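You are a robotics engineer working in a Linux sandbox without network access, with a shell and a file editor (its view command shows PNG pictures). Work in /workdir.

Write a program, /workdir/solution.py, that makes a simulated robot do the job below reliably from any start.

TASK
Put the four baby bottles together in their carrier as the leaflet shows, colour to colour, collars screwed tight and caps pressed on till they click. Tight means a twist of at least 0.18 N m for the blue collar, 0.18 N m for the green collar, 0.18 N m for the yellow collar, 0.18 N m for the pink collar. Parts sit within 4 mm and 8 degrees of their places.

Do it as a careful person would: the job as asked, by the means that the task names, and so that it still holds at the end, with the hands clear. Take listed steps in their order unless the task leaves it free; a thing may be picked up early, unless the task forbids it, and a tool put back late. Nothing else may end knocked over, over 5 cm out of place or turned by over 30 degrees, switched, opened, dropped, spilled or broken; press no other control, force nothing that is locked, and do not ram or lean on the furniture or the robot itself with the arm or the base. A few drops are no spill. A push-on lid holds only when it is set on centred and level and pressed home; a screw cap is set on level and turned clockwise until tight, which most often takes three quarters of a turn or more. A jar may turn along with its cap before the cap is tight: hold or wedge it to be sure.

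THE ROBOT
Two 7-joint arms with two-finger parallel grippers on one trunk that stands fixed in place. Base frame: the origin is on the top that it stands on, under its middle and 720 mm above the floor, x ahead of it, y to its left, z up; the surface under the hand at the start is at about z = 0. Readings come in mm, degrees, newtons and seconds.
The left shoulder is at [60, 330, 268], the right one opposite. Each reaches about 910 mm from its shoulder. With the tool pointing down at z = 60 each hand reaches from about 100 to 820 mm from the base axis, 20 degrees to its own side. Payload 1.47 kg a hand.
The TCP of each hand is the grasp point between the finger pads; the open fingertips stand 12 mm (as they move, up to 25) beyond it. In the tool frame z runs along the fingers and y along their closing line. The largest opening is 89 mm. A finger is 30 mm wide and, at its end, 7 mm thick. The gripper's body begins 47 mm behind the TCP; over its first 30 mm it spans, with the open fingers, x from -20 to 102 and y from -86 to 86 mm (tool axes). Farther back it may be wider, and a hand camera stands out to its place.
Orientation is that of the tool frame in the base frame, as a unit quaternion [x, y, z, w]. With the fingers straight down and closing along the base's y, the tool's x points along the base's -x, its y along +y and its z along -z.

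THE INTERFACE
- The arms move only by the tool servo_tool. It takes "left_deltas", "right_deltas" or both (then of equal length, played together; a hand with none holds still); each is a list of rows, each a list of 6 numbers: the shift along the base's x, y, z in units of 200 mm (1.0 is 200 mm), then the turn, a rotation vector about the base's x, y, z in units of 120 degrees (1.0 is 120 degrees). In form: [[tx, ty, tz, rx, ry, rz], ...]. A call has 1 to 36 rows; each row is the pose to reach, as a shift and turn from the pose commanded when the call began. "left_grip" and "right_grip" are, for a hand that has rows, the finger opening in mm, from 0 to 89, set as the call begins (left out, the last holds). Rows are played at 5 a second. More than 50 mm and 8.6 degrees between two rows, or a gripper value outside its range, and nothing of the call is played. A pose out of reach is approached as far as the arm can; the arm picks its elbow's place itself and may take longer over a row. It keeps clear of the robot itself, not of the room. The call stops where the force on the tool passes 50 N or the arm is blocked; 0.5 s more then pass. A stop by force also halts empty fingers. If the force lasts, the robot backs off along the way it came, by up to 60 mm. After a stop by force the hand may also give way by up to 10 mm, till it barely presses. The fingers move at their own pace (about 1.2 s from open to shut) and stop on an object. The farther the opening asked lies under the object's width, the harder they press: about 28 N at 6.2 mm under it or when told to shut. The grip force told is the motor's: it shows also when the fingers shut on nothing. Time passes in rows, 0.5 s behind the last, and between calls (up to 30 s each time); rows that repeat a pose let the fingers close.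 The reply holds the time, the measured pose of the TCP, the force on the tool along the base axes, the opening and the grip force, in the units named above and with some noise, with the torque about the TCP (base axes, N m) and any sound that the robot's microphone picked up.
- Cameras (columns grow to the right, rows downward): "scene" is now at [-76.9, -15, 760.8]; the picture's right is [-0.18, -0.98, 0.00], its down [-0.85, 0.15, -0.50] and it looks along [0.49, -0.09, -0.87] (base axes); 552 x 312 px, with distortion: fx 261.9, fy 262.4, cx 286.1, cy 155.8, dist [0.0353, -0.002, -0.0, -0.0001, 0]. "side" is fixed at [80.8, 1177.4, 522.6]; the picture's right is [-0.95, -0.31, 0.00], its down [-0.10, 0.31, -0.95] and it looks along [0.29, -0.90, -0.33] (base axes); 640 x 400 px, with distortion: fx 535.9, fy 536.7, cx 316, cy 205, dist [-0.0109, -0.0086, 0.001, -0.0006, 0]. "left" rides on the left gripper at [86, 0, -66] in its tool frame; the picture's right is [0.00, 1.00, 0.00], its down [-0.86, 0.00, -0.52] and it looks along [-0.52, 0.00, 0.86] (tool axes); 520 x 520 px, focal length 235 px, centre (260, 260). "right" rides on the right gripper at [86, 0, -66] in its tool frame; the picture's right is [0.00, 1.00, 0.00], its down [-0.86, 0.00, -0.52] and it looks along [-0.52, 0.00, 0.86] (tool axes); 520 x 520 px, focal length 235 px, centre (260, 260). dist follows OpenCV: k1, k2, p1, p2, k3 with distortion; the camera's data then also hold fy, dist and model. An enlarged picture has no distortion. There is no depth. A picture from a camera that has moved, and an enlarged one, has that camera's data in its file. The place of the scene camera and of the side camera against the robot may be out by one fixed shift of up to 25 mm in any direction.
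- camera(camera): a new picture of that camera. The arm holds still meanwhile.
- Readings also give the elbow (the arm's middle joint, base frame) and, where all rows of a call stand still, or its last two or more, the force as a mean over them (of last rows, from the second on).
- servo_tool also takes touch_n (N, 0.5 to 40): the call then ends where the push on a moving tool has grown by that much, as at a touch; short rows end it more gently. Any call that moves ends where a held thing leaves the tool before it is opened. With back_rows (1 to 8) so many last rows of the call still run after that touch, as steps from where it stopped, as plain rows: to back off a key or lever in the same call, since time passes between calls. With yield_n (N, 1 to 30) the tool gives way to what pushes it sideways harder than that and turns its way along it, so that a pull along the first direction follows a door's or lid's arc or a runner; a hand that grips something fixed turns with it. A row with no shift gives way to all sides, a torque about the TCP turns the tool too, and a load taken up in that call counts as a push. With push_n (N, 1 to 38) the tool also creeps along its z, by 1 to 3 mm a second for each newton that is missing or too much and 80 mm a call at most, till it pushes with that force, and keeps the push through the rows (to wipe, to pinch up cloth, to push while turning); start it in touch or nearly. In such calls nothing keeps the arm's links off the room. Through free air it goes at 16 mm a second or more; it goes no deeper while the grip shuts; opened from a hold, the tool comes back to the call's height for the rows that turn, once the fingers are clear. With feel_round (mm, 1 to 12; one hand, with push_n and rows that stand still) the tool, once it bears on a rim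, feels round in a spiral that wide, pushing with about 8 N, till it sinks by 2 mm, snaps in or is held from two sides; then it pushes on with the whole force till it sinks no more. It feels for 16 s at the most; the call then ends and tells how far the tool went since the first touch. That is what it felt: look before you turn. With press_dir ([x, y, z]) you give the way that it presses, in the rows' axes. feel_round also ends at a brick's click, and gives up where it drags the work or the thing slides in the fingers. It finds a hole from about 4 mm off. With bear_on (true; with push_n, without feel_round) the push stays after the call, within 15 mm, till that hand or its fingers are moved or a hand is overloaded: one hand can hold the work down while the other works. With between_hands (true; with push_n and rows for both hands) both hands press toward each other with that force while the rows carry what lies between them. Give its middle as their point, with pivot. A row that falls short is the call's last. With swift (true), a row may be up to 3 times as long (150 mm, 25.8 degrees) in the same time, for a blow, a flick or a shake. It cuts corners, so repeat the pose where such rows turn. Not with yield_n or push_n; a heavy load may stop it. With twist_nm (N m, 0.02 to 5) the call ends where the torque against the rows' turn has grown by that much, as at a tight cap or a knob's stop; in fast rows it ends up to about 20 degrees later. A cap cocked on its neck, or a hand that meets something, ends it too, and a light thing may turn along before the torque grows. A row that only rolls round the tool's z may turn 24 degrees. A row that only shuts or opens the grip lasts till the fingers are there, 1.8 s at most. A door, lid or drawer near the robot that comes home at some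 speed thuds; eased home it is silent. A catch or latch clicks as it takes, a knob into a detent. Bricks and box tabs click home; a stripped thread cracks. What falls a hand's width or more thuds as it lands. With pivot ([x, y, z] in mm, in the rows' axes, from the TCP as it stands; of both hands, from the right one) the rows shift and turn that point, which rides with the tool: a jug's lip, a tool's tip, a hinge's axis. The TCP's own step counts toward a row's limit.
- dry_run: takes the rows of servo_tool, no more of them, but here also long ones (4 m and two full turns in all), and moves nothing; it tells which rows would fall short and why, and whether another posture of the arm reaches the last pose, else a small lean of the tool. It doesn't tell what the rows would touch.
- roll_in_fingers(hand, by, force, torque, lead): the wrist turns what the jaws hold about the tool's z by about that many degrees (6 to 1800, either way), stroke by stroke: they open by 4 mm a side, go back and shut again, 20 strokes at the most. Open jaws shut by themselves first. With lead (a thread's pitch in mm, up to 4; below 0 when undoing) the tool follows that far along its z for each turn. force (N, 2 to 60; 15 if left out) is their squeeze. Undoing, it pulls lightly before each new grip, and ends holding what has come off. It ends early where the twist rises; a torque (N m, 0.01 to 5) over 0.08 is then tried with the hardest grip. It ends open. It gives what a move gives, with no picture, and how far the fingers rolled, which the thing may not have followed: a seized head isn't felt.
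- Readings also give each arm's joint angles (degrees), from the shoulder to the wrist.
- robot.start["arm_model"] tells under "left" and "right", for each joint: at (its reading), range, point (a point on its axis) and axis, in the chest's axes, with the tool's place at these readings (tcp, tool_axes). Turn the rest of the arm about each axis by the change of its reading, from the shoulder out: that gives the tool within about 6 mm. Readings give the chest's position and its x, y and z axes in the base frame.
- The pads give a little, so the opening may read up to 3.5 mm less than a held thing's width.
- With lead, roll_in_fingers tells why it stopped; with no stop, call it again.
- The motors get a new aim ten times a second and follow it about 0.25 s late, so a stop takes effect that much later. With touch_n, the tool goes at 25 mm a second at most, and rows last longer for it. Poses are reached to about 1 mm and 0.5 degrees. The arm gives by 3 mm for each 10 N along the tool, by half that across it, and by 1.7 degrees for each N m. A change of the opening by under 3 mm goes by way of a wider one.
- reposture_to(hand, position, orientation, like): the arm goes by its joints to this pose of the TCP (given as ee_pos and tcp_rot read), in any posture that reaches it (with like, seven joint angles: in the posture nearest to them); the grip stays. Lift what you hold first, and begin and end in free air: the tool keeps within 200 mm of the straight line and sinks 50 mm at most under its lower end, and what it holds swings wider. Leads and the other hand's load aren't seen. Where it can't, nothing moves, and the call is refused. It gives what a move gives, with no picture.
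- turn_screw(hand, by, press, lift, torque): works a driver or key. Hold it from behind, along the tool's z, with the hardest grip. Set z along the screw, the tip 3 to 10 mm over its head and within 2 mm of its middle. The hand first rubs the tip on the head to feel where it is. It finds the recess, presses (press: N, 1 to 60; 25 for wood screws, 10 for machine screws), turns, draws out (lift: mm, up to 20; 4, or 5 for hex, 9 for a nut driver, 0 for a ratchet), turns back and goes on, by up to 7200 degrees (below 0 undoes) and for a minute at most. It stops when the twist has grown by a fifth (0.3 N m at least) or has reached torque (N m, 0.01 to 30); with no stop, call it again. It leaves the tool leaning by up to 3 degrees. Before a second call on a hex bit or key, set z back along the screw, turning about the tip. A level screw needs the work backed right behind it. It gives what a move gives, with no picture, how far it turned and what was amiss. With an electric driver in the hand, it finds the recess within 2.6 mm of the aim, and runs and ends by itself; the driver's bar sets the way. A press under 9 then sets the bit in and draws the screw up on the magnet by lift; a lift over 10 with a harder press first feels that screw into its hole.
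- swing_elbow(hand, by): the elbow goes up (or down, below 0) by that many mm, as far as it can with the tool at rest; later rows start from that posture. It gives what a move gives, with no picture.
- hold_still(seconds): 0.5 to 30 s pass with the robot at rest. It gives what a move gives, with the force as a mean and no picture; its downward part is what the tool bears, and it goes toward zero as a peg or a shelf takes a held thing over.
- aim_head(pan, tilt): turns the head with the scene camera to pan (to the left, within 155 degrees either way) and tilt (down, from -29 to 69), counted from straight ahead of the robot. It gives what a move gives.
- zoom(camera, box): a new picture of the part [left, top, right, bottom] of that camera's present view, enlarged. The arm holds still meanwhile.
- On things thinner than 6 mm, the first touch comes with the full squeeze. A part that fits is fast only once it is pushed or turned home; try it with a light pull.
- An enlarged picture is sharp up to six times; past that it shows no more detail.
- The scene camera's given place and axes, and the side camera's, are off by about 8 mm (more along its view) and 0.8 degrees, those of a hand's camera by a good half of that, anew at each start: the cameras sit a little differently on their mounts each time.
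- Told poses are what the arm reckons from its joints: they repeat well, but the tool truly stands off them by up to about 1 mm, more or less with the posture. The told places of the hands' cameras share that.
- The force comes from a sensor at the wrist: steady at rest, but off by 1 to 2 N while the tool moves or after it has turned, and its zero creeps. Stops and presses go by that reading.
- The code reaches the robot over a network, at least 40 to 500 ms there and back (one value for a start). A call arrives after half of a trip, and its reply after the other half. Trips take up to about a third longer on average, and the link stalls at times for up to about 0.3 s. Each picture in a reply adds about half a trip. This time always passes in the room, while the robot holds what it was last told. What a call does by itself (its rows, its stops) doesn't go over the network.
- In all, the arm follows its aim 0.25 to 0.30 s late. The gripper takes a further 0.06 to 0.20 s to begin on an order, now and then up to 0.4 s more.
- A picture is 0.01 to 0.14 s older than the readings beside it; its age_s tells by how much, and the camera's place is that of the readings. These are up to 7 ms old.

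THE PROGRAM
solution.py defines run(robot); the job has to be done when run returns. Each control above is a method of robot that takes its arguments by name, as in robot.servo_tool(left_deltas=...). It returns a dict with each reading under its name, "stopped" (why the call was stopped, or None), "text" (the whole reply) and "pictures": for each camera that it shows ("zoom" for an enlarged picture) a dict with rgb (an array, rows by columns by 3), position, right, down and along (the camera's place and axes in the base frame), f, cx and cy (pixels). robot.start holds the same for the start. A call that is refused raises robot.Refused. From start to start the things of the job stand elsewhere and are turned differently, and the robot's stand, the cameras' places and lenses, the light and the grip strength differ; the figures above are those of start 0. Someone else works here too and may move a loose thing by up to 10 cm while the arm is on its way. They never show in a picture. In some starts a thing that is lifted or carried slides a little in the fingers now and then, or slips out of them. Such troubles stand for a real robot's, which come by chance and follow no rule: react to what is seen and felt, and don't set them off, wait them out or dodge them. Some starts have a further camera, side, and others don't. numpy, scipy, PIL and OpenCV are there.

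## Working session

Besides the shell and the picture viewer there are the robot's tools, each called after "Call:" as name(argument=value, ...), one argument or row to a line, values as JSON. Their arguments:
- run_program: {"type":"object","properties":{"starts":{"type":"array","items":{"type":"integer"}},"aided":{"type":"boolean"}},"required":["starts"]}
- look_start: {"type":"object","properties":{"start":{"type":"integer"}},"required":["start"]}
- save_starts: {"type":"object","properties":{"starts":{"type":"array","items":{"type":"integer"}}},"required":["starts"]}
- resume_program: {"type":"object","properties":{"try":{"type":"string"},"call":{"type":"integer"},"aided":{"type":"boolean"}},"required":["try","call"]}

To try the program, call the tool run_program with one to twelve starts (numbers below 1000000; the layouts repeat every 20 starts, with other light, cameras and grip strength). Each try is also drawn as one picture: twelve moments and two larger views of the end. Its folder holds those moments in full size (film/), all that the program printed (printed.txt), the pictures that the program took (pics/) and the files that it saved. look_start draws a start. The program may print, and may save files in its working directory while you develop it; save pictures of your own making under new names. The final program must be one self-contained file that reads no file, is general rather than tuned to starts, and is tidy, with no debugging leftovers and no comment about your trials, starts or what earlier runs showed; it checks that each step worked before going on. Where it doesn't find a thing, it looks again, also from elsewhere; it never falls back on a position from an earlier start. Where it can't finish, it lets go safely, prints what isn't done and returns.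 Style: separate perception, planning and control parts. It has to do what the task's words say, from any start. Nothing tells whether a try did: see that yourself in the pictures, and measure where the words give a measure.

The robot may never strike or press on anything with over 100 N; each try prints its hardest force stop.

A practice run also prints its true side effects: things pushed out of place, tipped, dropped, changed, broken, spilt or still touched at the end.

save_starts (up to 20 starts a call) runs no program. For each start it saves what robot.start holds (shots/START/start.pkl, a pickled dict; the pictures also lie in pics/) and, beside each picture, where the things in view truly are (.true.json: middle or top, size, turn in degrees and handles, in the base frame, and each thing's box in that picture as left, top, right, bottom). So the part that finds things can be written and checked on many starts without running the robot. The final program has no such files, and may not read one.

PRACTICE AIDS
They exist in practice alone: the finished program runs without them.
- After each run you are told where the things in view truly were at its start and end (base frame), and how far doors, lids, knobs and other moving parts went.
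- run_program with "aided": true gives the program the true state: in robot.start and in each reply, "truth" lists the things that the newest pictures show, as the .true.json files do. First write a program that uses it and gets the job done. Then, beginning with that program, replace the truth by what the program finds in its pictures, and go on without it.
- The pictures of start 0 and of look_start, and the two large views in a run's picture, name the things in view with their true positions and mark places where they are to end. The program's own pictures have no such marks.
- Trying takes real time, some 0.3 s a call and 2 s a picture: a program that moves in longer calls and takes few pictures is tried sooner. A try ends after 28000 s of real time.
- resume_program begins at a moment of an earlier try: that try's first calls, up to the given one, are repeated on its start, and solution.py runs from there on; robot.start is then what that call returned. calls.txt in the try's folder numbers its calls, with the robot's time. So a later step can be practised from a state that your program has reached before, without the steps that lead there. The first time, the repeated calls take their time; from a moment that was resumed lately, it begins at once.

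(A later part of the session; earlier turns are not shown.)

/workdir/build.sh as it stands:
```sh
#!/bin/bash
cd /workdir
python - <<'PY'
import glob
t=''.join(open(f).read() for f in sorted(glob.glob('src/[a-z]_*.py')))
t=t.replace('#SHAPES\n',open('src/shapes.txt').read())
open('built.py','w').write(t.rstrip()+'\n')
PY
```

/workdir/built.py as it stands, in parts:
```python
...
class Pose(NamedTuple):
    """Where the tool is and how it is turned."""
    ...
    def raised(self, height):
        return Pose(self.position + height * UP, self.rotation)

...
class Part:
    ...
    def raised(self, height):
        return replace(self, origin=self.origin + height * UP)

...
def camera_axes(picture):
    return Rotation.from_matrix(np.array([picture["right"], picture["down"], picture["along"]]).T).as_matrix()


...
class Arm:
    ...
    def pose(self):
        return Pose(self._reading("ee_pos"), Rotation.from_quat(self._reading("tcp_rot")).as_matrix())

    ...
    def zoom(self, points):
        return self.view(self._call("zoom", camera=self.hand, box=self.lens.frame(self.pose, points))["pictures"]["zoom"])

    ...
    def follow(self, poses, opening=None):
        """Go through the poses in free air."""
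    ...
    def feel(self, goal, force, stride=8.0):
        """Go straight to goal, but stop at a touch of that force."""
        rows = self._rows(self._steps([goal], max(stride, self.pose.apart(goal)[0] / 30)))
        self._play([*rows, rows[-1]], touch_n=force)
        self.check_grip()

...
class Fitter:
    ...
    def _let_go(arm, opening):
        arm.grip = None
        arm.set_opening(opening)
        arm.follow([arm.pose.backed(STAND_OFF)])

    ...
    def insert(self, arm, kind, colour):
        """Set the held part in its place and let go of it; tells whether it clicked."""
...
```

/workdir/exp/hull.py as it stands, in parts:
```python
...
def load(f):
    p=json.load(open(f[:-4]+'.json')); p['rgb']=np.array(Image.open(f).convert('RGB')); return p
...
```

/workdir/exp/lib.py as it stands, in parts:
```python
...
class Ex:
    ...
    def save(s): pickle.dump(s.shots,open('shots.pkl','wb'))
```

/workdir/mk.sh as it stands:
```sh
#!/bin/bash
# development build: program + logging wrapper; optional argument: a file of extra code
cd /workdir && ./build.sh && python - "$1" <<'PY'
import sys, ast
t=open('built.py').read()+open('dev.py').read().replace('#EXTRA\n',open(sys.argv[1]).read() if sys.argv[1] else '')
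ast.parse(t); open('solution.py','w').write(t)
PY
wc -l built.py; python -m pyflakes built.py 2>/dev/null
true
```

View /workdir/view/a.png

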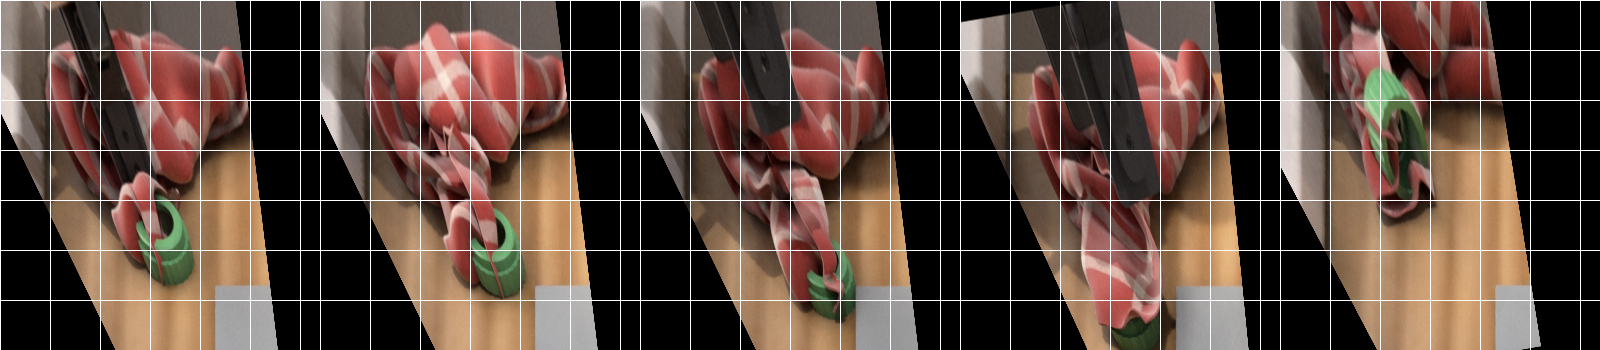

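```bash
cd /workdir && cat > exp/e14.py <<'EOF'
_RESUME = "/workdir/runs/020_start33/state_141.pkl"
def _experiment(fitter):
    arm, left = fitter.mover.arms["right"], fitter.mover.arms["left"]
    foot = arm.pose.position * [1, 1, 0]
    arm.follow([Pose(arm.pose.position + [30, 0, -12], arm.pose.rotation), Pose(arm.pose.position + [68, -8, -12], arm.pose.rotation)])
    arm.feel(arm.pose.raised(-16), 3)
    fitter._let_go(arm, 63)
    left.zoom(np.array([foot + d for d in ([130, 0, 0], [-130, -50, 0], [0, 0, 70], [0, 90, 0])]))
EOF
./mk.sh exp/e14.py; cat > exp/warp.py <<'EOF'
import sys; sys.path.insert(0,'/workdir/exp')
from hull import *
def warp(f,z=15):
    p=load(f); R=B.camera_axes(p); x,y=np.meshgrid(np.arange(700,380,-1.),np.arange(-680,-330,1.))
    l=(np.dstack([x,y,0*x+z])-p['position'])@R; uv=(np.array([p['cx'],p['cy']])+p['f']*l[...,:2]/l[...,2:]).astype(np.float32)
    im=cv2.remap(p['rgb'],uv,None,cv2.INTER_LINEAR); im[::50]=255; im[:,::50]=255; return im
fs=[glob.glob('/workdir/runs/021_start33/pics/177_*.png')[0]]+[sorted(glob.glob(f'/workdir/runs/{r}/pics/*zoom*.png'),key=lambda f:int(os.path.basename(f).split('_')[0]))[-1] for r in sys.argv[1:]]
Image.fromarray(np.hstack([warp(f) for f in fs])).save('/workdir/view/a.png')
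EOF
```

```text
2351 built.py
```

Call:
resume_program(
  try="020_start33",
  call=141,
  aided=false,
)

```text
start 33: the program ran to its end; ended at 233 s after 5 calls; force stops 0; side effects: none; picture: runs/027_start33/film.png
truly, at the start (base frame, mm): bottle carrier middle [359.0, 13.0, 15.0], turned -90.0 degrees; blue baby bottle middle [486.0, 24.0, 55.0], turned 62.0 degrees; rubber teat middle [366.0, 336.0, 30.0], turned 91.0 degrees; green baby bottle middle [438.0, 398.0, 63.0], turned 9.0 degrees; rubber teat middle [482.0, 320.0, 30.0], turned -94.0 degrees; yellow baby bottle middle [631.0, 323.0, 55.0], turned -98.0 degrees; rubber teat middle [282.0, 417.0, 30.0], turned 91.0 degrees; pink baby bottle middle [365.0, 419.0, 63.0], turned -89.0 degrees; rubber teat middle [185.0, 368.0, 22.0], turned 7.0 degrees; blue collar middle [287.0, -207.0, 18.0], turned 90.0 degrees; blue bottle cap middle [385.0, -214.0, 31.0], turned -39.0 degrees; green collar middle [535.0, -447.0, 13.0], turned -136.0 degrees; green bottle cap middle [476.0, -127.0, 23.0], turned -149.0 degrees; yellow collar middle [581.0, -205.0, 10.0], turned -125.0 degrees; yellow bottle cap middle [369.0, -365.0, 31.0], turned -72.0 degrees; pink collar middle [187.0, -120.0, 10.0], turned -113.0 degrees
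truly, at the end (base frame, mm): bottle carrier middle [359.0, 13.0, 15.0], turned -90.0 degrees; blue baby bottle middle [486.0, 24.0, 55.0], turned 62.0 degrees; rubber teat middle [366.0, 336.0, 30.0], turned 91.0 degrees; green baby bottle middle [438.0, 398.0, 63.0], turned 9.0 degrees; rubber teat middle [482.0, 320.0, 30.0], turned -94.0 degrees; yellow baby bottle middle [631.0, 323.0, 55.0], turned -98.0 degrees; rubber teat middle [282.0, 417.0, 30.0], turned 91.0 degrees; pink baby bottle middle [365.0, 419.0, 63.0], turned -89.0 degrees; rubber teat middle [185.0, 368.0, 22.0], turned 7.0 degrees; blue collar middle [287.0, -207.0, 18.0], turned 90.0 degrees; blue bottle cap middle [385.0, -214.0, 31.0], turned -39.0 degrees; green collar middle [601.0, -453.0, 14.0], turned -144.0 degrees; green bottle cap middle [476.0, -127.0, 23.0], turned -149.0 degrees; yellow collar middle [581.0, -205.0, 10.0], turned -125.0 degrees; yellow bottle cap middle [369.0, -365.0, 31.0], turned -72.0 degrees; pink collar middle [187.0, -120.0, 10.0], turned -113.0 degrees
calls 146 pics 1 clock 232 real 41 cpu 0 MB 116 cpus 2
```

```bash
cd /workdir && python exp/warp.py 027_start33
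```

```text
(no output)
```

View /workdir/view/a.png

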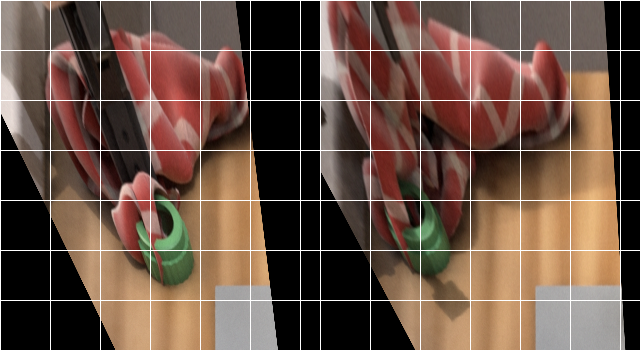

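```bash
cd /workdir && wc -l src/*.py && cat mk.sh build.sh && cat dev.py
```

```text
   527 src/a_models.py
   310 src/b_fit.py
   119 src/c_find.py
   185 src/d_find.py
   408 src/e_plan.py
   159 src/f_control.py
   635 src/g_job.py
  2343 total
#!/bin/bash
# development build: program + logging wrapper; optional argument: a file of extra code
cd /workdir && ./build.sh && python - "$1" <<'PY'
import sys, ast
t=open('built.py').read()+open('dev.py').read().replace('#EXTRA\n',open(sys.argv[1]).read() if sys.argv[1] else '')
ast.parse(t); open('solution.py','w').write(t)
PY
wc -l built.py; python -m pyflakes built.py 2>/dev/null
true
#!/bin/bash
cd /workdir
python - <<'PY'
import glob
t=''.join(open(f).read() for f in sorted(glob.glob('src/[a-z]_*.py')))
t=t.replace('#SHAPES\n',open('src/shapes.txt').read())
open('built.py','w').write(t.rstrip()+'\n')
PY


# ---------------------------------------------------------------- development wrapper
import pickle as _pk, time as _tm, traceback as _tb, os as _os, resource as _rs
np.set_printoptions(precision=1, suppress=True, linewidth=220)
_log = open("log.txt", "w", buffering=1)
_S = {"n": 0, "truth": [], "clock": 0.0, "rec": [], "pic": 0}
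def _L(*a): print(f"#{_S['n']} [{_S['clock']:.0f}]", *a, file=_log)
class _Proxy:
    def __init__(s, r): s._r = r; s.start = r.start; s.Refused = r.Refused
    def __getattr__(s, name):
        f = getattr(s._r, name)
        def call(**kw):
            if _S["clock"] > _MAXCLOCK or _S.get("mishaps", 0) > _MAXMISHAPS: raise _Abort
            _S["n"] += 1
            try: r = f(**kw)
            except Exception as x: _L(name, "REFUSED", x); raise
            _S["clock"] = r.get("clock", _S["clock"])
            if r.get("truth") and name in ("camera", "zoom"): _S["truth"] = r["truth"]
            if name == "dry_run":
                if "fall short" in r["text"]: _L("  dry", r["text"][:300])
            elif name in ("camera", "zoom"): _S["pic"] += 1; _L("  " + name, _S["pic"])
            else:
                h = kw.get("hand") or ("left" if "left_deltas" in kw else "right")
                P = Pose(np.array(r[h + "_ee_pos"]), Rotation.from_quat(r[h + "_tcp_rot"]).as_matrix())
                extra = [l for l in r["text"].split("\n") if not l.startswith(("left_", "right_", "chest", "head", "clock", "left joints", "right joints", "truth"))]
                _L("  ", h[0], len(kw.get(h + "_deltas", [])), {k: (round(v, 2) if isinstance(v, float) else v) for k, v in kw.items() if "deltas" not in k and k not in ("position", "orientation", "like", "hand")}, "" if name == "servo_tool" else name, P.position, P.attitude.round(0), "F", r[h + "_contact_force"], "Mz", r[h + "_moment"][2], "w", r[h + "_gripper_width"], "q", np.round(r[h + "_joint angles"]).astype(int), " | ".join(e.split(";")[0].replace("the force on the tool changed by as much as was asked", "touch").replace(f" ({h} hand)", "") for e in extra if not e.startswith("stops so far"))[:200])
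            return r
        return call
def _true(part):
    key = {"bottle": part.colour + " baby", "teat": "teat", "collar": part.colour + " collar", "cap": part.colour + " bottle cap"}[part.kind]
    c = [t for t in _S["truth"] if key in t["name"]]
    if not c: return ""
    t = min(c, key=lambda t: np.linalg.norm(part.middle - t["centre"]))
    return f"ERR {part.middle - t['centre']} tilt {t['tilt']}"
def _P(p): return f"{p.name} {p.middle} t{p.tilt:.1f} {_true(p)}" if p else "None"
def _wrap(cls, name, before=None, after=None):
    f = getattr(cls, name)
    def g(*a, **k):
        if before: _L(name, before(*a, **k))
        r = f(*a, **k)
        if after: _L(name, "->", after(r, *a, **k))
        return r
    setattr(cls, name, g)
_close = fit_closely
def fit_closely(v, guess, others, stiffness):
    r = _close(v, guess, others, stiffness)
    _S["rec"].append(dict(n=_S["n"], pic=_S["pic"], tcp=v.tool[0], opening=v.opening, lens=dict(vars(v.lens)), guess=guess, result=r, others=list(others), stiffness=stiffness, steps=(), truth=_S["truth"]))
    e = weigh([v], r, others, 1.0)
    _L("close", f"snug {snugness(v, r, others):.2f} score {e.score:.2f}/{e.points}", _P(r), "moved", r.middle - guess.middle)
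    return r
def _lean(g): return np.degrees(np.arctan2(g.held.axis[0], -g.held.axis[2]))
_wrap(Scout, "survey", None, lambda r, s: f"carrier {s.table.carrier.origin} {bearing(s.table.carrier.frame[:,0]):.1f} leaflet {s.table.leaflet.origin} missing {s.table.missing()} " + str([(h, a.lens.error[:3], np.degrees(a.lens.error[3:])) for h, a in s.mover.arms.items()]) + "".join("\n      " + _P(p) for p in s.table.loose if p.tilt > 6))
_wrap(GripPlanner, "next_transfer", None, lambda r, *a: r and f"{r.hand} {_P(r.part)} lean {_lean(r.grip):.0f} cost {r.pick.cost:.1f} open {r.pick.opening} goal {r.goal.middle} t{r.goal.tilt:.0f}")
_wrap(Scout, "examine_held", None, lambda r, s, arm, v: f"{r} origin {arm.grip.held.origin} lean {_lean(arm.grip):.1f} roll {np.degrees(arm.grip.held.axis[1]):.1f}")
_wrap(Mover, "straighten", lambda s, arm: f"{arm.hand} drift {s._drift(arm):.0f}", lambda r, *a: r)
_wrap(Scout, "examine_seat", None, lambda r, s, arm, v, c: f"{getattr(r,'score',r):.2f} carrier {s.table.carrier.origin} {bearing(s.table.carrier.frame[:,0]):.1f} " + (_P(s.table.stacks[c][0]) if s.table.stacks[c] else str(s.table.carrier.well(c))))
_wrap(Scout, "search", lambda s, near=None: f"{s.table.missing()} {near}", lambda r, s, near=None: f"{s.table.missing()} {_P(s.table.loose[-1]) if s.table.loose else ''}")
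_wrap(Scout, "_find", None, lambda r, s, v, w, g, oc=True: f"{len(v)} views, gone {[p.name for p in g]} " + ("; ".join(f"{x.score:.2f} {_P(x.part)}" for x in r) if len(w) < 8 else str([round(float(x.score), 2) for x in r])))
_wrap(Scout, "_refind_carrier", None, lambda r, s, v: f"{r} {s.table.carrier.origin}")
_wrap(Scout, "trace_towel", None, lambda r, s: f"{len(r)} views, middle {s.table.ground.towel.middle} cells {len(s.table.ground.towel.cells)} touching {[p.name for p in s.table.loose if s.table.ground.towel.touches(p)]}")
_wrap(Scout, "_calibrate", None, lambda r, s, h: f"{h} {s.table.carrier.origin} {[round(weigh([v], s.table.carrier, (), 1.5).score, 2) for v in r]}")
_wrap(GripPlanner, "fold", lambda s, place, shift: f"{place} {shift}", lambda r, *a: r and f"{r[0]} {r[1].position} {r[1].attitude}")
_wrap(View, "shows_cloth_aloft", None, lambda r, s: r)
_wrap(Draper, "_meet", None, lambda r, *a: f"{r[0].position} {r[0].attitude} {r[1].position} {r[1].attitude}")
_wrap(Draper, "strip", lambda s, arm: arm.grip.held.name)
class _Abort(Exception): pass
_mi = Mishap.__init__
def _minit(s, *a):
    _mi(s, *a); _L("MISHAP", *a); _S["mishaps"] = _S.get("mishaps", 0) + 1
Mishap.__init__ = _minit
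class _Pickler(_pk.Pickler):
    def persistent_id(s, o):
        if isinstance(o, type) and globals().get(o.__name__) is o and o.__module__ == Pose.__module__: return o.__name__
        if isinstance(o, _Proxy): return "robot"
def _save(fitter):
    with open(f"state_{_S['n']}.pkl", "wb") as f: _Pickler(f).dump(fitter)
def _load(path, robot):
    class U(_pk.Unpickler):
        def persistent_load(s, name): return robot if name == "robot" else globals()[name]
    return U(open(path, "rb")).load()
for _name in ("fit", "tighten", "press_cap"):
    _wrap(Fitter, _name, lambda s, *a: (_save(s), a)[1])
_RESUME = None; _MAXCLOCK = 1800; _MAXMISHAPS = 8
def _experiment(fitter): assemble(fitter.table, fitter)
#EXTRA
_run = run
def run(robot):
    t0 = _tm.time()
    try:
        if _RESUME:
            _S["n"] = int(_RESUME.split("_")[-1][:-4]); _S["clock"] = robot.start["clock"]
            _experiment(_load(_RESUME, _Proxy(robot)))
        else: _run(_Proxy(robot))
    except _Abort: print("ABORTED by the development limits")
    except Exception: _L(_tb.format_exc()); print(_tb.format_exc()[-600:])
    def plain(x):
        if isinstance(x, (Part, Carrier, Leaflet)): return (type(x).__name__, {k: v for k, v in vars(x).items() if not (k == "frame" and isinstance(x, Part))})
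        return [plain(y) for y in x] if isinstance(x, list) else x
    _pk.dump([{k: plain(v) for k, v in r.items()} for r in _S["rec"]], open("fits.pkl", "wb"))
    print(f"calls {_S['n']} pics {_S['pic']} clock {_S['clock']:.0f} real {_tm.time() - t0:.0f} cpu {_tm.process_time():.0f} MB {_rs.getrusage(0).ru_maxrss // 1024} cpus {_os.cpu_count()}")
```

```bash
cd /workdir && cat src/g_job.py
```

```text
# ======================================================================================
# The job
# ======================================================================================

VANTAGES = (((330, 230, 330), 0, 8), ((420, 180, 330), 75, 0), ((400, 400, 330), 80, 5),
            ((400, 280, 330), 190, -8), ((380, 190, 300), 270, 0), ((280, 520, 330), 265, 0))
PARKING = ((180, 560, 350), 242, 0)


def on_side(hand, position, yaw, pitch):
    """A pose given for the left hand, mirrored for the right one."""
    side = 1 if hand == "left" else -1
    return Pose.facing(np.multiply(position, [1, side, 1]), side * yaw, 0, pitch)


def around(part, margin):
    """Points that enclose the part with a margin."""
    surface = part.surface()
    return surface + margin * unit(surface - part.middle)


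class Mover:
    """Moves one arm at a time over the table, while the other waits at the side."""

    def __init__(self, robot, table, chains):
        readings = dict(robot.start)
        self.arms = {hand: Arm(robot, hand, readings) for hand in HANDS}
        self.planner = RoutePlanner(table, chains)
        self.parked = set()

    def use(self, hand):
        for other in set(HANDS) - {hand}:
            self.park(other)
        self.parked.discard(hand)
        return self.arms[hand]

    def park(self, hand):
        if hand not in self.parked and not self.travel(self.arms[hand], on_side(hand, *PARKING)):
            raise Mishap(f"the {hand} arm finds no way to the side")
        self.parked.add(hand)

    def travel(self, arm, goal, opening=None, then=()):
        """Go to goal by a clear way, provided that the poses after it are in reach too; tells whether it went."""
        if not arm.grip and self._drift(arm) > 45:
            self.straighten(arm)
        return (self._go(arm, goal, opening, then)
                or self._drift(arm) > 15 and self.straighten(arm) and self._go(arm, goal, opening, then))

    def _go(self, arm, goal, opening=None, then=()):
        widest = max(arm.opening, opening or 0)
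        routes = self.planner.routes(arm.hand, arm.pose, arm.joints, goal, widest, arm.grip and arm.grip.held)
        for route in islice(routes, 4):
            if arm.can_follow([*route, *then]):
                arm.follow(route, opening)
                return True
        return False

    def _usual_posture(self, arm):
        joints, reached = self.planner.chains[arm.hand].solve([arm.pose])
        return joints[0] if reached[0] else arm.joints

    def _drift(self, arm):
        """How far the elbow has wandered from where the plans expect it."""
        return abs(arm.joints - self._usual_posture(arm))[2]

    def straighten(self, arm):
        """Bring the arm back to its usual posture, high over the table; tells whether that was possible."""
        base, pose = self.planner.chains[arm.hand].base, arm.pose
        offset = (pose.position - base) * [1, 1, 0]
        height = 390 if arm.grip else 310
        high = Pose.facing(base + np.clip(np.linalg.norm(offset), 280, 520) * unit(offset) + height * UP, pose.attitude[0])
        if not self._go(arm, high):
            return False
        with suppress(Mishap):
            arm.take_posture(self._usual_posture(arm))
        return self._drift(arm) < 15


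class Scout:
    """Finds the things on the table and keeps their places up to date."""
    CLEAR = {"bottle": 0.5, "teat": 0.36, "collar": 0.6, "cap": 0.6}

    def __init__(self, table, mover):
        self.table, self.mover = table, mover
        self.random = np.random.default_rng(0)
        self.disproved = []

    def _tour(self, hands=("right", "left"), scatter=0.0):
        """Bring the hands to places from which they see the table; yields a picture from each."""
        for hand, (position, yaw, pitch) in product(hands, VANTAGES):
            arm, stray = self.mover.use(hand), scatter * self.random.uniform(-1, 1, 4)
            if self.mover.travel(arm, on_side(hand, position + stray[:3] * [70, 70, 30], yaw + 20 * stray[3], pitch),
                                 None if arm.grip else 88):
                yield arm, arm.look()

    def _circle(self, place, hand=None):
        """Bring a hand, by default the nearer one, over a place from several sides; yields a picture from each."""
        arm = self.mover.use(hand or HANDS[int(place[1] < 0)])
        base = self.mover.planner.chains[arm.hand].base
        azimuth, radius = bearing(place - base), np.linalg.norm((place - base)[:2])
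        yaws = azimuth + np.array([305, 225, 135, 55])
        for yaw in yaws if arm.joints[6] * np.sign(base[1]) > 0 else yaws[::-1]:
            for reach in np.clip(radius, 260, 640) - np.array([0, 80, 160]):
                pose = Pose.facing(base + reach * heading(azimuth) - 40 * heading(yaw) + 220 * UP, yaw)
                if self.mover.travel(arm, pose, 88):
                    yield arm, arm.look()
                    break

    def survey(self):
        """Look the table over, set the cameras right by the carrier, and find all the things."""
        table, views = self.table, []
        for scatter in (0.0, 0.3, 0.6):
            views += [view for _, view in self._tour(scatter=scatter)]
            for arm in self.mover.arms.values():
                arm.lens.wood = wood_tone([view.picture for view in views if view.lens is arm.lens])
            for view in views:
                view.recolour()
            table.carrier = find_carrier(views)
            if table.carrier:
                break
        else:
            raise Mishap("the carrier is nowhere to be seen")
        table.ground = Ground(views)
        table.leaflet = find_leaflet(views, table.ground)
        for hand in HANDS:
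            views += self._calibrate(hand)
        for view in views:
            view.remount()
        table.ground = Ground(views)
        table.leaflet = find_leaflet(views, table.ground)
        self._take_stock(views + self.trace_towel(), 0.0, on_carrier=False)

    def _calibrate(self, hand):
        """Set that hand's camera right by the carrier; gives the wide pictures taken for it."""
        table = self.table
        for _ in range(3):
            rims = np.array([table.carrier.well(colour) + 55 * heading(a) for colour in COLOURS for a in range(0, 360, 90)])
            views = [view for arm, wide in self._circle(table.carrier.middle, hand) for view in (wide, arm.zoom(rims))]
            self.mover.arms[hand].lens.error = np.zeros(6)
            table.carrier = calibrate(views, find_carrier(views[::2]) or table.carrier)
            if views and min(weigh([view], table.carrier, (), 1.5).score for view in views) > 0.35:
                break
        return views[::2]

    def trace_towel(self):
        """Look at the towel from all sides to tell what it covers; gives the pictures."""
        ground = self.table.ground
        views = [view for _, view in self._circle(ground.towel.middle)] if len(ground.towel.cells) else []
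        if views:
            ground.towel = Towel(views, self.table.parts())
        return views

    def look_under_towel(self):
        """After the towel has been moved: find where it lies now and what has come to light."""
        self._take_stock(self.trace_towel(), 0.7)

    def search(self, near=None):
        """Look for the parts that are missing: round the given place first, then all over the table."""
        if not self.table.missing():
            return
        views = []
        for _, view in in_turn(self._circle(near) if near is not None else (), self._tour(scatter=1.0)):
            views.append(view)
            self._take_stock(views[-8:], 0.9 if len(views) < 3 else 0.7)
            if not self.table.missing():
                return
        self._take_stock(views, 0.0)

    def _take_stock(self, views, strictness, on_carrier=True):
        """Look in the pictures for the parts that are missing or are no longer where they were."""
        table = self.table
        if self._gone(views, table.carrier):
            self._refind_carrier(views)
        gone = [part for part in table.loose if self._gone(views, part)]
        wanted = table.missing() + [(part.kind, part.colour) for part in gone]
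        for sighting in self._find(views, wanted, gone, on_carrier) if wanted else []:
            part, clarity = sighting.part, sighting.score / self.CLEAR[sighting.part.kind]
            former = [old for old in table.loose if old in gone and old.name == part.name]
            doubted = any(old.name == part.name and overlapping(old, part) for old in self.disproved)
            if (part.kind, part.colour) in table.missing():
                table.loose += [part] if clarity > (1.0 if doubted else strictness) else []
            elif former and clarity > 0.9:
                table.loose[table.loose.index(former[0])] = part

    def _find(self, views, wanted, gone, on_carrier=True):
        table = self.table

        def allowed(spot):
            beside_carrier = table.carrier.distance(spot[None] * [1, 1, 0])[0] > 0
            return table.leaflet.distance(spot[None])[0] > -5 and (on_carrier or beside_carrier)

        seats = [replace(table.seat(kind, well), colour=paint) for (kind, paint), well in product(set(wanted), COLOURS)
                 if on_carrier and len(table.stacks[well]) == KINDS.index(kind)]
        return PartSearch(views, table.ground, table.things(*gone), allowed).find(wanted, seats)

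    def _gone(self, views, body):
        """Whether the pictures show the body's place well, and no sign of it."""
        evidence = weigh(best_views(views, body.middle, 3), body, self.table.things(body), 2.5)
        return evidence.points > 20 and evidence.outline < 0.15

    def _refind_carrier(self, views):
        table, carrier = self.table, find_carrier(views)
        if carrier:
            carrier = fit_body(views, carrier, (), ON_TABLE, (1.5, 1.0))
        if carrier and carrier.colours == table.carrier.colours and weigh(views, carrier, (), 1.5).score > 0.3:
            table.move_carrier(carrier)
            return True
        return False

    def examine(self, arm, part):
        """Take a close look at a loose part and round it; gives the part as it now is, or None."""
        table = self.table
        close, wide = arm.zoom(around(part, 18)), arm.look()
        table.loose.remove(part)
        seen = self._make_out(close, part, fit_any_way)
        if not seen:
            sightings = self._find([close, wide], [(part.kind, part.colour)], [])
            clear = [s.part for s in sightings if s.score > 0.8 * self.CLEAR[part.kind]]
            seen = next(filter(None, in_turn((self._make_out(close, s.part, fit_any_way) for s in sightings), clear)), None)
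        if not seen:
            self.disproved.append(part)
            self.search(part.middle)
            return None
        seen = (seen.upright() if seen.tilt < 2 else seen).above_table()
        table.loose.append(seen)
        self._take_stock([wide], 1.0)
        return seen if seen in table.loose else None

    def inspect(self, part):
        """Go and look at a loose part from above, in case it lies otherwise than was thought."""
        for arm, _ in islice(self._circle(part.middle), self.random.integers(3), None):
            return self.examine(arm, part)

    def _make_out(self, view, guess, fit):
        """The part near the guess that a close picture shows beyond doubt, or None."""
        others = self.table.things(guess)
        part = fit(view, guess, others, looseness(5, 5))
        plain = weigh([view], part, others, 1.0)
        sure = snugness(view, part, others) > SNUG - 0.03 and plain.score > 0.6 * self.CLEAR[part.kind] and plain.points > 20
        return part if sure else None

    def examine_held(self, arm, view):
        """Find how the part really sits in the fingers; tells whether the picture showed that."""
        pose = arm.pose
        part = fit_closely(view, pose.to_base(arm.grip.held), (), looseness([4, 1.2, 5], [1.5, 8, 1.5], pose.rotation))
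        if snugness(view, part, ()) < SNUG - 0.03:
            return False
        arm.grip = replace(arm.grip, held=pose.to_tool(part))
        return True

    def examine_seat(self, arm, view, colour):
        """Correct the places of the carrier and of what stands in that colour's well."""
        table = self.table
        held = [arm.pose.to_base(arm.grip.held)] if arm.grip else []
        others = table.parts() + held
        carrier = fit_body([view], table.carrier, others, looseness([4, 4, 0.05], [0.05, 0.05, 1.0]), (1.5, 1.0, 0.6, 0.4))
        evidence = weigh([view], carrier, others, 1.0)
        if evidence.score < 0.25:
            views = in_turn([arm.look()], (view for _, view in self._tour([arm.hand])))
            if not any(self._refind_carrier([view]) for view in views):
                raise Mishap("the carrier is nowhere to be seen")
            return evidence
        table.move_carrier(carrier)
        stack = table.stacks[colour]
        if stack:
            bottle = fit_body([view], stack[0], table.things(stack[0]) + held, looseness([1.2, 1.2, 0.3], 0.3), (0.7, 0.4, 0.3))
            stack[:] = [part.moved(np.eye(3), (bottle.middle - stack[0].middle) * [1, 1, 0]) for part in stack]
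        return evidence

    def check_top(self, arm, colour):
        """Make sure by a close look that the top part in that colour's well sits as it should."""
        table, expected = self.table, self.table.stacks[colour][-1]
        view = arm.zoom(around(expected, 18))
        for fit in (fit_closely, fit_any_way):
            seen = self._make_out(view, expected, fit)
            if seen and seen.sits_at(expected):
                return
        table.unseat(colour)
        table.loose += [seen] if seen else []
        raise Mishap(f"the {expected.name} does not sit in its place")


class Draper:
    """Deals with the towel: gets parts out of it, and lays it back where it was."""

    def __init__(self, table, planner, mover, scout):
        self.table, self.planner, self.mover, self.scout = table, planner, mover, scout
        self.home = None

    def _note_home(self):
        self.home = self.table.ground.towel.middle if self.home is None else self.home

    def strip(self, arm):
        """Lift the held part; if cloth comes along, the other hand holds that back while the part is drawn out of it."""
        self._note_home()
        helper = self.mover.arms[HANDS[1 - HANDS.index(arm.hand)]]
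        top, hold = self._meet(arm, helper)
        for _ in range(4):
            if not helper.look().shows_cloth_aloft():
                self.mover.park(helper.hand)
                return
            helper.follow([hold])
            helper.set_opening(0)
            try:
                arm.feel(top.raised(120), 6)
            finally:
                helper.set_opening(88)
                helper.follow([hold.backed(REACH_IN)])
            arm.follow([top])
        self.mover.park(helper.hand)
        raise Mishap(f"the towel does not come off the {arm.grip.held.name}")
< truncated line 314 >
    def _meet(self, arm, helper):
        """Bring the held part aloft and the other hand before it; gives the poses at which they will work."""
        for top, hold in islice(self.planner.meetings(arm.hand, arm.pose, arm.grip.held), 5):
            way = [arm.pose.raised(max(top.position[2] - arm.pose.position[2], 0)), top.raised(60), top]
            if arm.can_follow(way):
                arm.follow(way)
                self.mover.parked.discard(helper.hand)
                if self.mover.travel(helper, hold.backed(REACH_IN), 88, then=[hold]):
                    return top, hold
        raise Mishap(f"the hands cannot meet to free the {arm.grip.held.name} from the towel")

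    def put_back(self):
        """If the towel has been moved, gather it up where it lay."""
        if self.home is None:
            return
        self.scout.look_under_towel()
        for _ in range(5):
            towel = self.table.ground.towel
            if towel.middle is None or np.linalg.norm(self.home - towel.middle) < 22:
                break
            back = unit(self.home - towel.middle)
            self._fold(towel.cells[(towel.cells @ back).argmin()], self.home + 20 * back)
        self.home = None

    def _fold(self, place, target):
        """Pinch the towel near place, lift that piece and let it down over target."""
        plan = self.planner.fold(place, target)
        if not plan:
            raise Mishap("the towel is not to be got hold of")
        hand, pose = plan
        arm = self.mover.use(hand)
        self.planner.shun(hand, pose)
        height = np.clip(np.linalg.norm(target - place), 90, 200)
        over = Pose(target + pose.position[2] * UP, pose.rotation)
        if self.mover.travel(arm, pose.raised(90), PINCH, then=[pose]):
            arm.feel(pose.raised(-3), 5)
            arm.pinch()
            arm.rise(40)
            arm.follow([pose.raised(height), over.raised(height), over.raised(80)])
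            arm.feel(over.raised(45), 3)
            arm.set_opening(PINCH + 10)
            arm.follow([over.raised(150)])
            self.scout.look_under_towel()


class Fitter:
    """Picks parts up, seats them, screws collars tight and presses caps on."""
    TIGHT = 0.18
    TRIES = np.array([[0, 0, 0], [0, 0, 0], [1, 0, 0], [-1, 0, 0], [0, 1, 0], [0, -1, 0]])
    LEEWAY = {"bottle": 3.5, "teat": 2.0, "collar": 2.0, "cap": 1.5}
    NEARLY_IN = {"bottle": 8.0, "teat": 4.0, "collar": 4.0, "cap": 3.5}

    def __init__(self, table, chains, mover, scout):
        self.table, self.mover, self.scout = table, mover, scout
        self.planner = GripPlanner(table, chains)
        self.draper = Draper(table, self.planner, mover, scout)

    def fit(self, kind, colour):
        """Do one step of the leaflet for one bottle."""
        self.draper.put_back()
        clicked = len(self.table.stacks[colour]) == KINDS.index(kind) and self.seat(kind, colour)
        if kind == "collar":
            self.tighten(colour)
        if kind == "cap" and not clicked:
            self.press_cap(colour)
        self.table.settle(kind, colour)

    def seat(self, kind, colour):
        """Bring the part to that colour's well, if need be by way of another place; tells whether it clicked."""
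        table, sort = self.table, Table.sort(kind, colour)
        for _ in range(12):
            if not any((part.kind, part.colour) == sort for part in table.loose):
                self.scout.search()
            seat = table.seat(kind, colour)
            part = min((p for p in table.loose if (p.kind, p.colour) == sort),
                       key=lambda p: np.linalg.norm(p.middle - seat.middle), default=None)
            if not part:
                raise Mishap(f"the {seat.name} is not to be seen")
            if part.sits_at(seat):
                table.loose.remove(part)
                table.stacks[colour].append(seat)
                return False
            transfer = self.planner.next_transfer(part, seat)
            if not transfer:
                self.scout.inspect(part)
                raise Mishap(f"there is no way to take the {seat.name}")
            arm = self.mover.use(transfer.hand)
            if self.pick(arm, transfer):
                if table.ground.towel.touches(transfer.part):
                    self.draper.strip(arm)
                if transfer.goal is seat:
                    return self.insert(arm, kind, colour)
                self.set_down(arm, transfer.goal)
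        raise Mishap(f"the {kind} for the {colour} bottle is not to be got hold of")

    def pick(self, arm, transfer):
        """Take the part, unless it is out of reach or a close look calls for a new plan; tells whether it did."""
        grip, (_, planned, opening) = transfer.grip, transfer.pick
        if not self.mover.travel(arm, planned.backed(STAND_OFF), opening, then=[planned]):
            self.planner.shun(arm.hand, planned)
            return False
        part = self.scout.examine(arm, transfer.part)
        pose = part and grip.near(part, planned.rotation)
        if not pose or (pose.apart(planned) > (9, 8)).any():
            return False
        arm.follow([pose.backed(STAND_OFF - 10)])
        arm.feel(pose, 5)
        if arm.pose.apart(pose)[0] > 4:
            self.planner.shun(arm.hand, pose)
            arm.follow([pose.backed(STAND_OFF)])
            return False
        self.table.loose.remove(part)
        arm.set_opening(0)
        arm.grip = grip
        arm.check_grip()
        arm.follow([arm.pose.raised(25)])
        return True

    def _hover(self, arm, goal):
        """Carry the held part over goal; gives the stance from which it is to be left there."""
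        for _ in range(4):
            stance = self.planner.stance(arm.hand, arm.grip, goal)
            if not stance:
                break
            if self.mover.travel(arm, stance.pose.raised(LEAD_IN[goal.kind]), then=[stance.pose]):
                return stance
            self.planner.shun(arm.hand, stance.pose)
        raise Mishap(f"there is no way to put the {goal.name} down")

    @staticmethod
    def _let_go(arm, opening):
        arm.grip = None
        arm.set_opening(opening)
        arm.follow([arm.pose.backed(STAND_OFF)])

    def set_down(self, arm, goal):
        """Leave the held part on the table."""
        for _ in range(3):
            stance = self._hover(arm, goal)
            self.scout.examine_held(arm, arm.zoom(around(arm.pose.to_base(arm.grip.held), 14)))
            pose = arm.grip.near(goal, stance.pose.rotation)
            if (pose.apart(stance.pose) < (10, 8)).all():
                break
        arm.follow([pose.raised(20)])
        arm.feel(pose.raised(-5 - goal.lowest), 3, stride=3)
        part = arm.pose.to_base(arm.grip.held)
        part = part.upright() if part.tilt < 45 else part
        self.table.loose.append(part.raised(-part.lowest))
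        self._let_go(arm, stance.opening)

    def insert(self, arm, kind, colour):
        """Set the held part in its place and let go of it; tells whether it clicked."""
        table, lead_in = self.table, LEAD_IN[kind]
        arm.clicked = False
        for aside in self.TRIES:
            stance = self._hover(arm, table.seat(kind, colour))
            well = table.carrier.well(colour) + [45 * heading(a) for a in range(0, 360, 45)]
            view = arm.zoom(np.r_[around(arm.pose.to_base(arm.grip.held), 10), well])
            self.scout.examine_held(arm, view)
            if self.scout.examine_seat(arm, view, colour).score < 0.25:
                continue
            seat = table.seat(kind, colour)
            pose = arm.grip.near(seat, stance.pose.rotation)
            if (pose.apart(stance.pose) > (10, 8)).any():
                continue
            pose = Pose(pose.position + about(UP, pose.attitude[0]) @ aside * self.LEEWAY[kind], pose.rotation)
            arm.follow([pose.raised(lead_in - 5)])
            if any(self._lower(arm, pose) < self.NEARLY_IN[kind] for _ in range(2)):
                break
            arm.follow([pose.raised(lead_in)])
        else:
            raise Mishap(f"the {kind} does not go into its place on the {colour} bottle")
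        if kind == "cap" and not arm.clicked:
            arm.feel(pose.raised(-10), 12, stride=2)
        table.stacks[colour].append(seat)
        self._let_go(arm, stance.opening)
        self.scout.check_top(arm, colour)
        return arm.clicked

    @staticmethod
    def _lower(arm, pose):
        """Go down to the pose, or to a light touch; gives the height that is left."""
        arm.feel(pose.raised(-2.5), 5 if arm.force[2] < 3 else 3, stride=5)
        return arm.pose.position[2] - pose.position[2]

    def _come_over(self, part, tcp, opening):
        """Bring a hand straight over the part; gives the arm, its pose at tcp and how far it can turn from there."""
        for _ in range(3):
            stroke = self.planner.stroke(part, tcp, opening)
            if not stroke:
                break
            hand, pose, degrees = stroke
            arm = self.mover.use(hand)
            if self.mover.travel(arm, pose.raised(40), opening, then=[pose]):
                return arm, pose, degrees
            self.planner.shun(hand, pose)
        raise Mishap(f"the {part.name} cannot be reached from above")

    def tighten(self, colour):
        """Run the collar down, stroke by stroke; then bear on it hard, which wedges the bottle in its well, and twist."""
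        stack = self.table.stacks[colour]
        over_foot = 12.0 + finger_reach(43.0)
        home = stack[0].origin[2] + Table.HOME["collar"] + over_foot
        arm, start, sweep = self._come_over(stack[2], stack[2].at(over_foot), 58)
        height, slips, stops = np.inf, 0, 0
        for _ in range(int(900 / max(sweep, 60)) + 6):
            self._take_ring(arm, start)
            idle, last = arm.twist, height < home + 3 or stops > 0
            push = 33 if last else 20
            arm.bear_down(start.position + min(slips, 3) * self.table.carrier.frame[:, 0], push)
            limit = max(self.TIGHT + 0.08 - (arm.twist - idle), 0.1)
            turned, stopped = arm.turn(min(sweep, 150) if last else sweep, 12 if last else 20, push_n=push, twist_nm=limit)
            height, slips = arm.pose.position[2], slips + last
            start = start.raised(height - start.position[2])
            stack[2] = replace(stack[2], origin=start.position - over_foot * UP)
            stops = stops + 1 if "torque" in (stopped or "") else 0
            if stops and height > home + 4.5:
                turned, stops = turned + arm.turn(-turned, push_n=10)[0], 0
            arm.set_opening(58)
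            arm.rise(36)
            if stops and height < home + 2.5 + stops:
                arm.follow([arm.pose.raised(30)])
                return
            arm.turn(-turned)
            arm.follow([start.raised(10)])
        raise Mishap(f"the {stack[2].name} does not get tight")

    @staticmethod
    def _take_ring(arm, pose):
        """Shut the fingers on the collar's upper ring, so that their tips stand over its shoulder."""
        for _ in range(4):
            arm.feel(pose.raised(1.0), 5)
            arm.set_opening(0)
            width = arm.opening
            if 40 < width < 45.5:
                return
            arm.set_opening(58)
            pose = pose.raised(-3.0 if width < 40 else 2.5)
        raise Mishap("the collar's ring is not to be felt")

    def press_cap(self, colour):
        """Press on the cap's top with the fingertips, harder each time, till it clicks."""
        cap = self.table.stacks[colour][3]
        arm, top, _ = self._come_over(cap, cap.at(cap.shape.height + finger_reach(12)), 12)
        arm.clicked = False
        for force in (20, 30, 38):
            arm.feel(top.raised(-20), force, stride=2)
            arm.follow([top.raised(12)])
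            if arm.clicked:
                break
        arm.follow([top.raised(40)], 63)
        self.scout.check_top(arm, colour)
        if not arm.clicked:
            print(f"The {cap.name} sits level and has been pressed hard, but no click was heard.")

    def recover(self):
        """After a mishap: put down what is still held, get clear, and find what has been lost."""
        for arm in (arm for hand, arm in self.mover.arms.items() if hand not in self.mover.parked):
            if arm.holding:
                with suppress(Mishap):
                    self._set_aside(arm)
            if arm.holding:
                with suppress(Mishap):
                    arm.feel(arm.pose.raised(-arm.pose.to_base(arm.grip.held).lowest - 5), 3)
            place = arm.pose.position
            with suppress(Mishap):
                self._let_go(arm, min(max(arm.opening, arm.grip.width if arm.grip else 0) + 12, 88))
            with suppress(Mishap):
                self.scout.search(place)

    def _set_aside(self, arm):
        """Leave the held part at a free place: upright if the grip allows, else as it is."""
        part = arm.pose.to_base(arm.grip.held)
        for axis, spot in product((UP, part.axis), self.planner.free_spots(part)):
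            goal = replace(part, origin=spot, axis=axis).above_table()
            goal = goal.raised(arm.grip.fall(goal))
            if self.planner.stance(arm.hand, arm.grip, goal):
                return self.set_down(arm, goal)


def assemble(table, fitter):
    """Work through the leaflet's steps, each for all four bottles, taking up again whatever goes wrong."""
    setbacks = Counter()

    def due(step):
        kind, colour = step
        before = all((earlier, colour) in table.done for earlier in KINDS[:KINDS.index(kind)])
        return before and step not in table.done and setbacks[step] < 6

    def turn(step):
        kind, colour = step
        toward_supply = table.carrier.well(colour)[1] * (1 if kind in ("bottle", "teat") else -1)
        return KINDS.index(kind), setbacks[step] // 2, toward_supply

    while step := min(filter(due, product(KINDS, COLOURS)), key=turn, default=None):
        try:
            fitter.fit(*step)
        except Mishap as mishap:
            print(f"Setback: {mishap}.")
            setbacks[step] += 1
            fitter.recover()


def run(robot):
    table = Table()
    chains = {hand: Chain(robot.start["arm_model"][hand], robot.start["chest position"]) for hand in HANDS}
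    mover = Mover(robot, table, chains)
    scout = Scout(table, mover)
    fitter = Fitter(table, chains, mover, scout)
    try:
        scout.survey()
        assemble(table, fitter)
    except Mishap as mishap:
        print(f"Stopping: {mishap}.")
    with suppress(Mishap):
        fitter.draper.put_back()
    for hand in HANDS:
        with suppress(Mishap):
            mover.park(hand)
    undone = [f"{kind} of the {colour} bottle" for kind, colour in product(KINDS, COLOURS) if (kind, colour) not in table.done]
    print("Not done: " + ", ".join(undone) if undone else "All four bottles are put together.")
```

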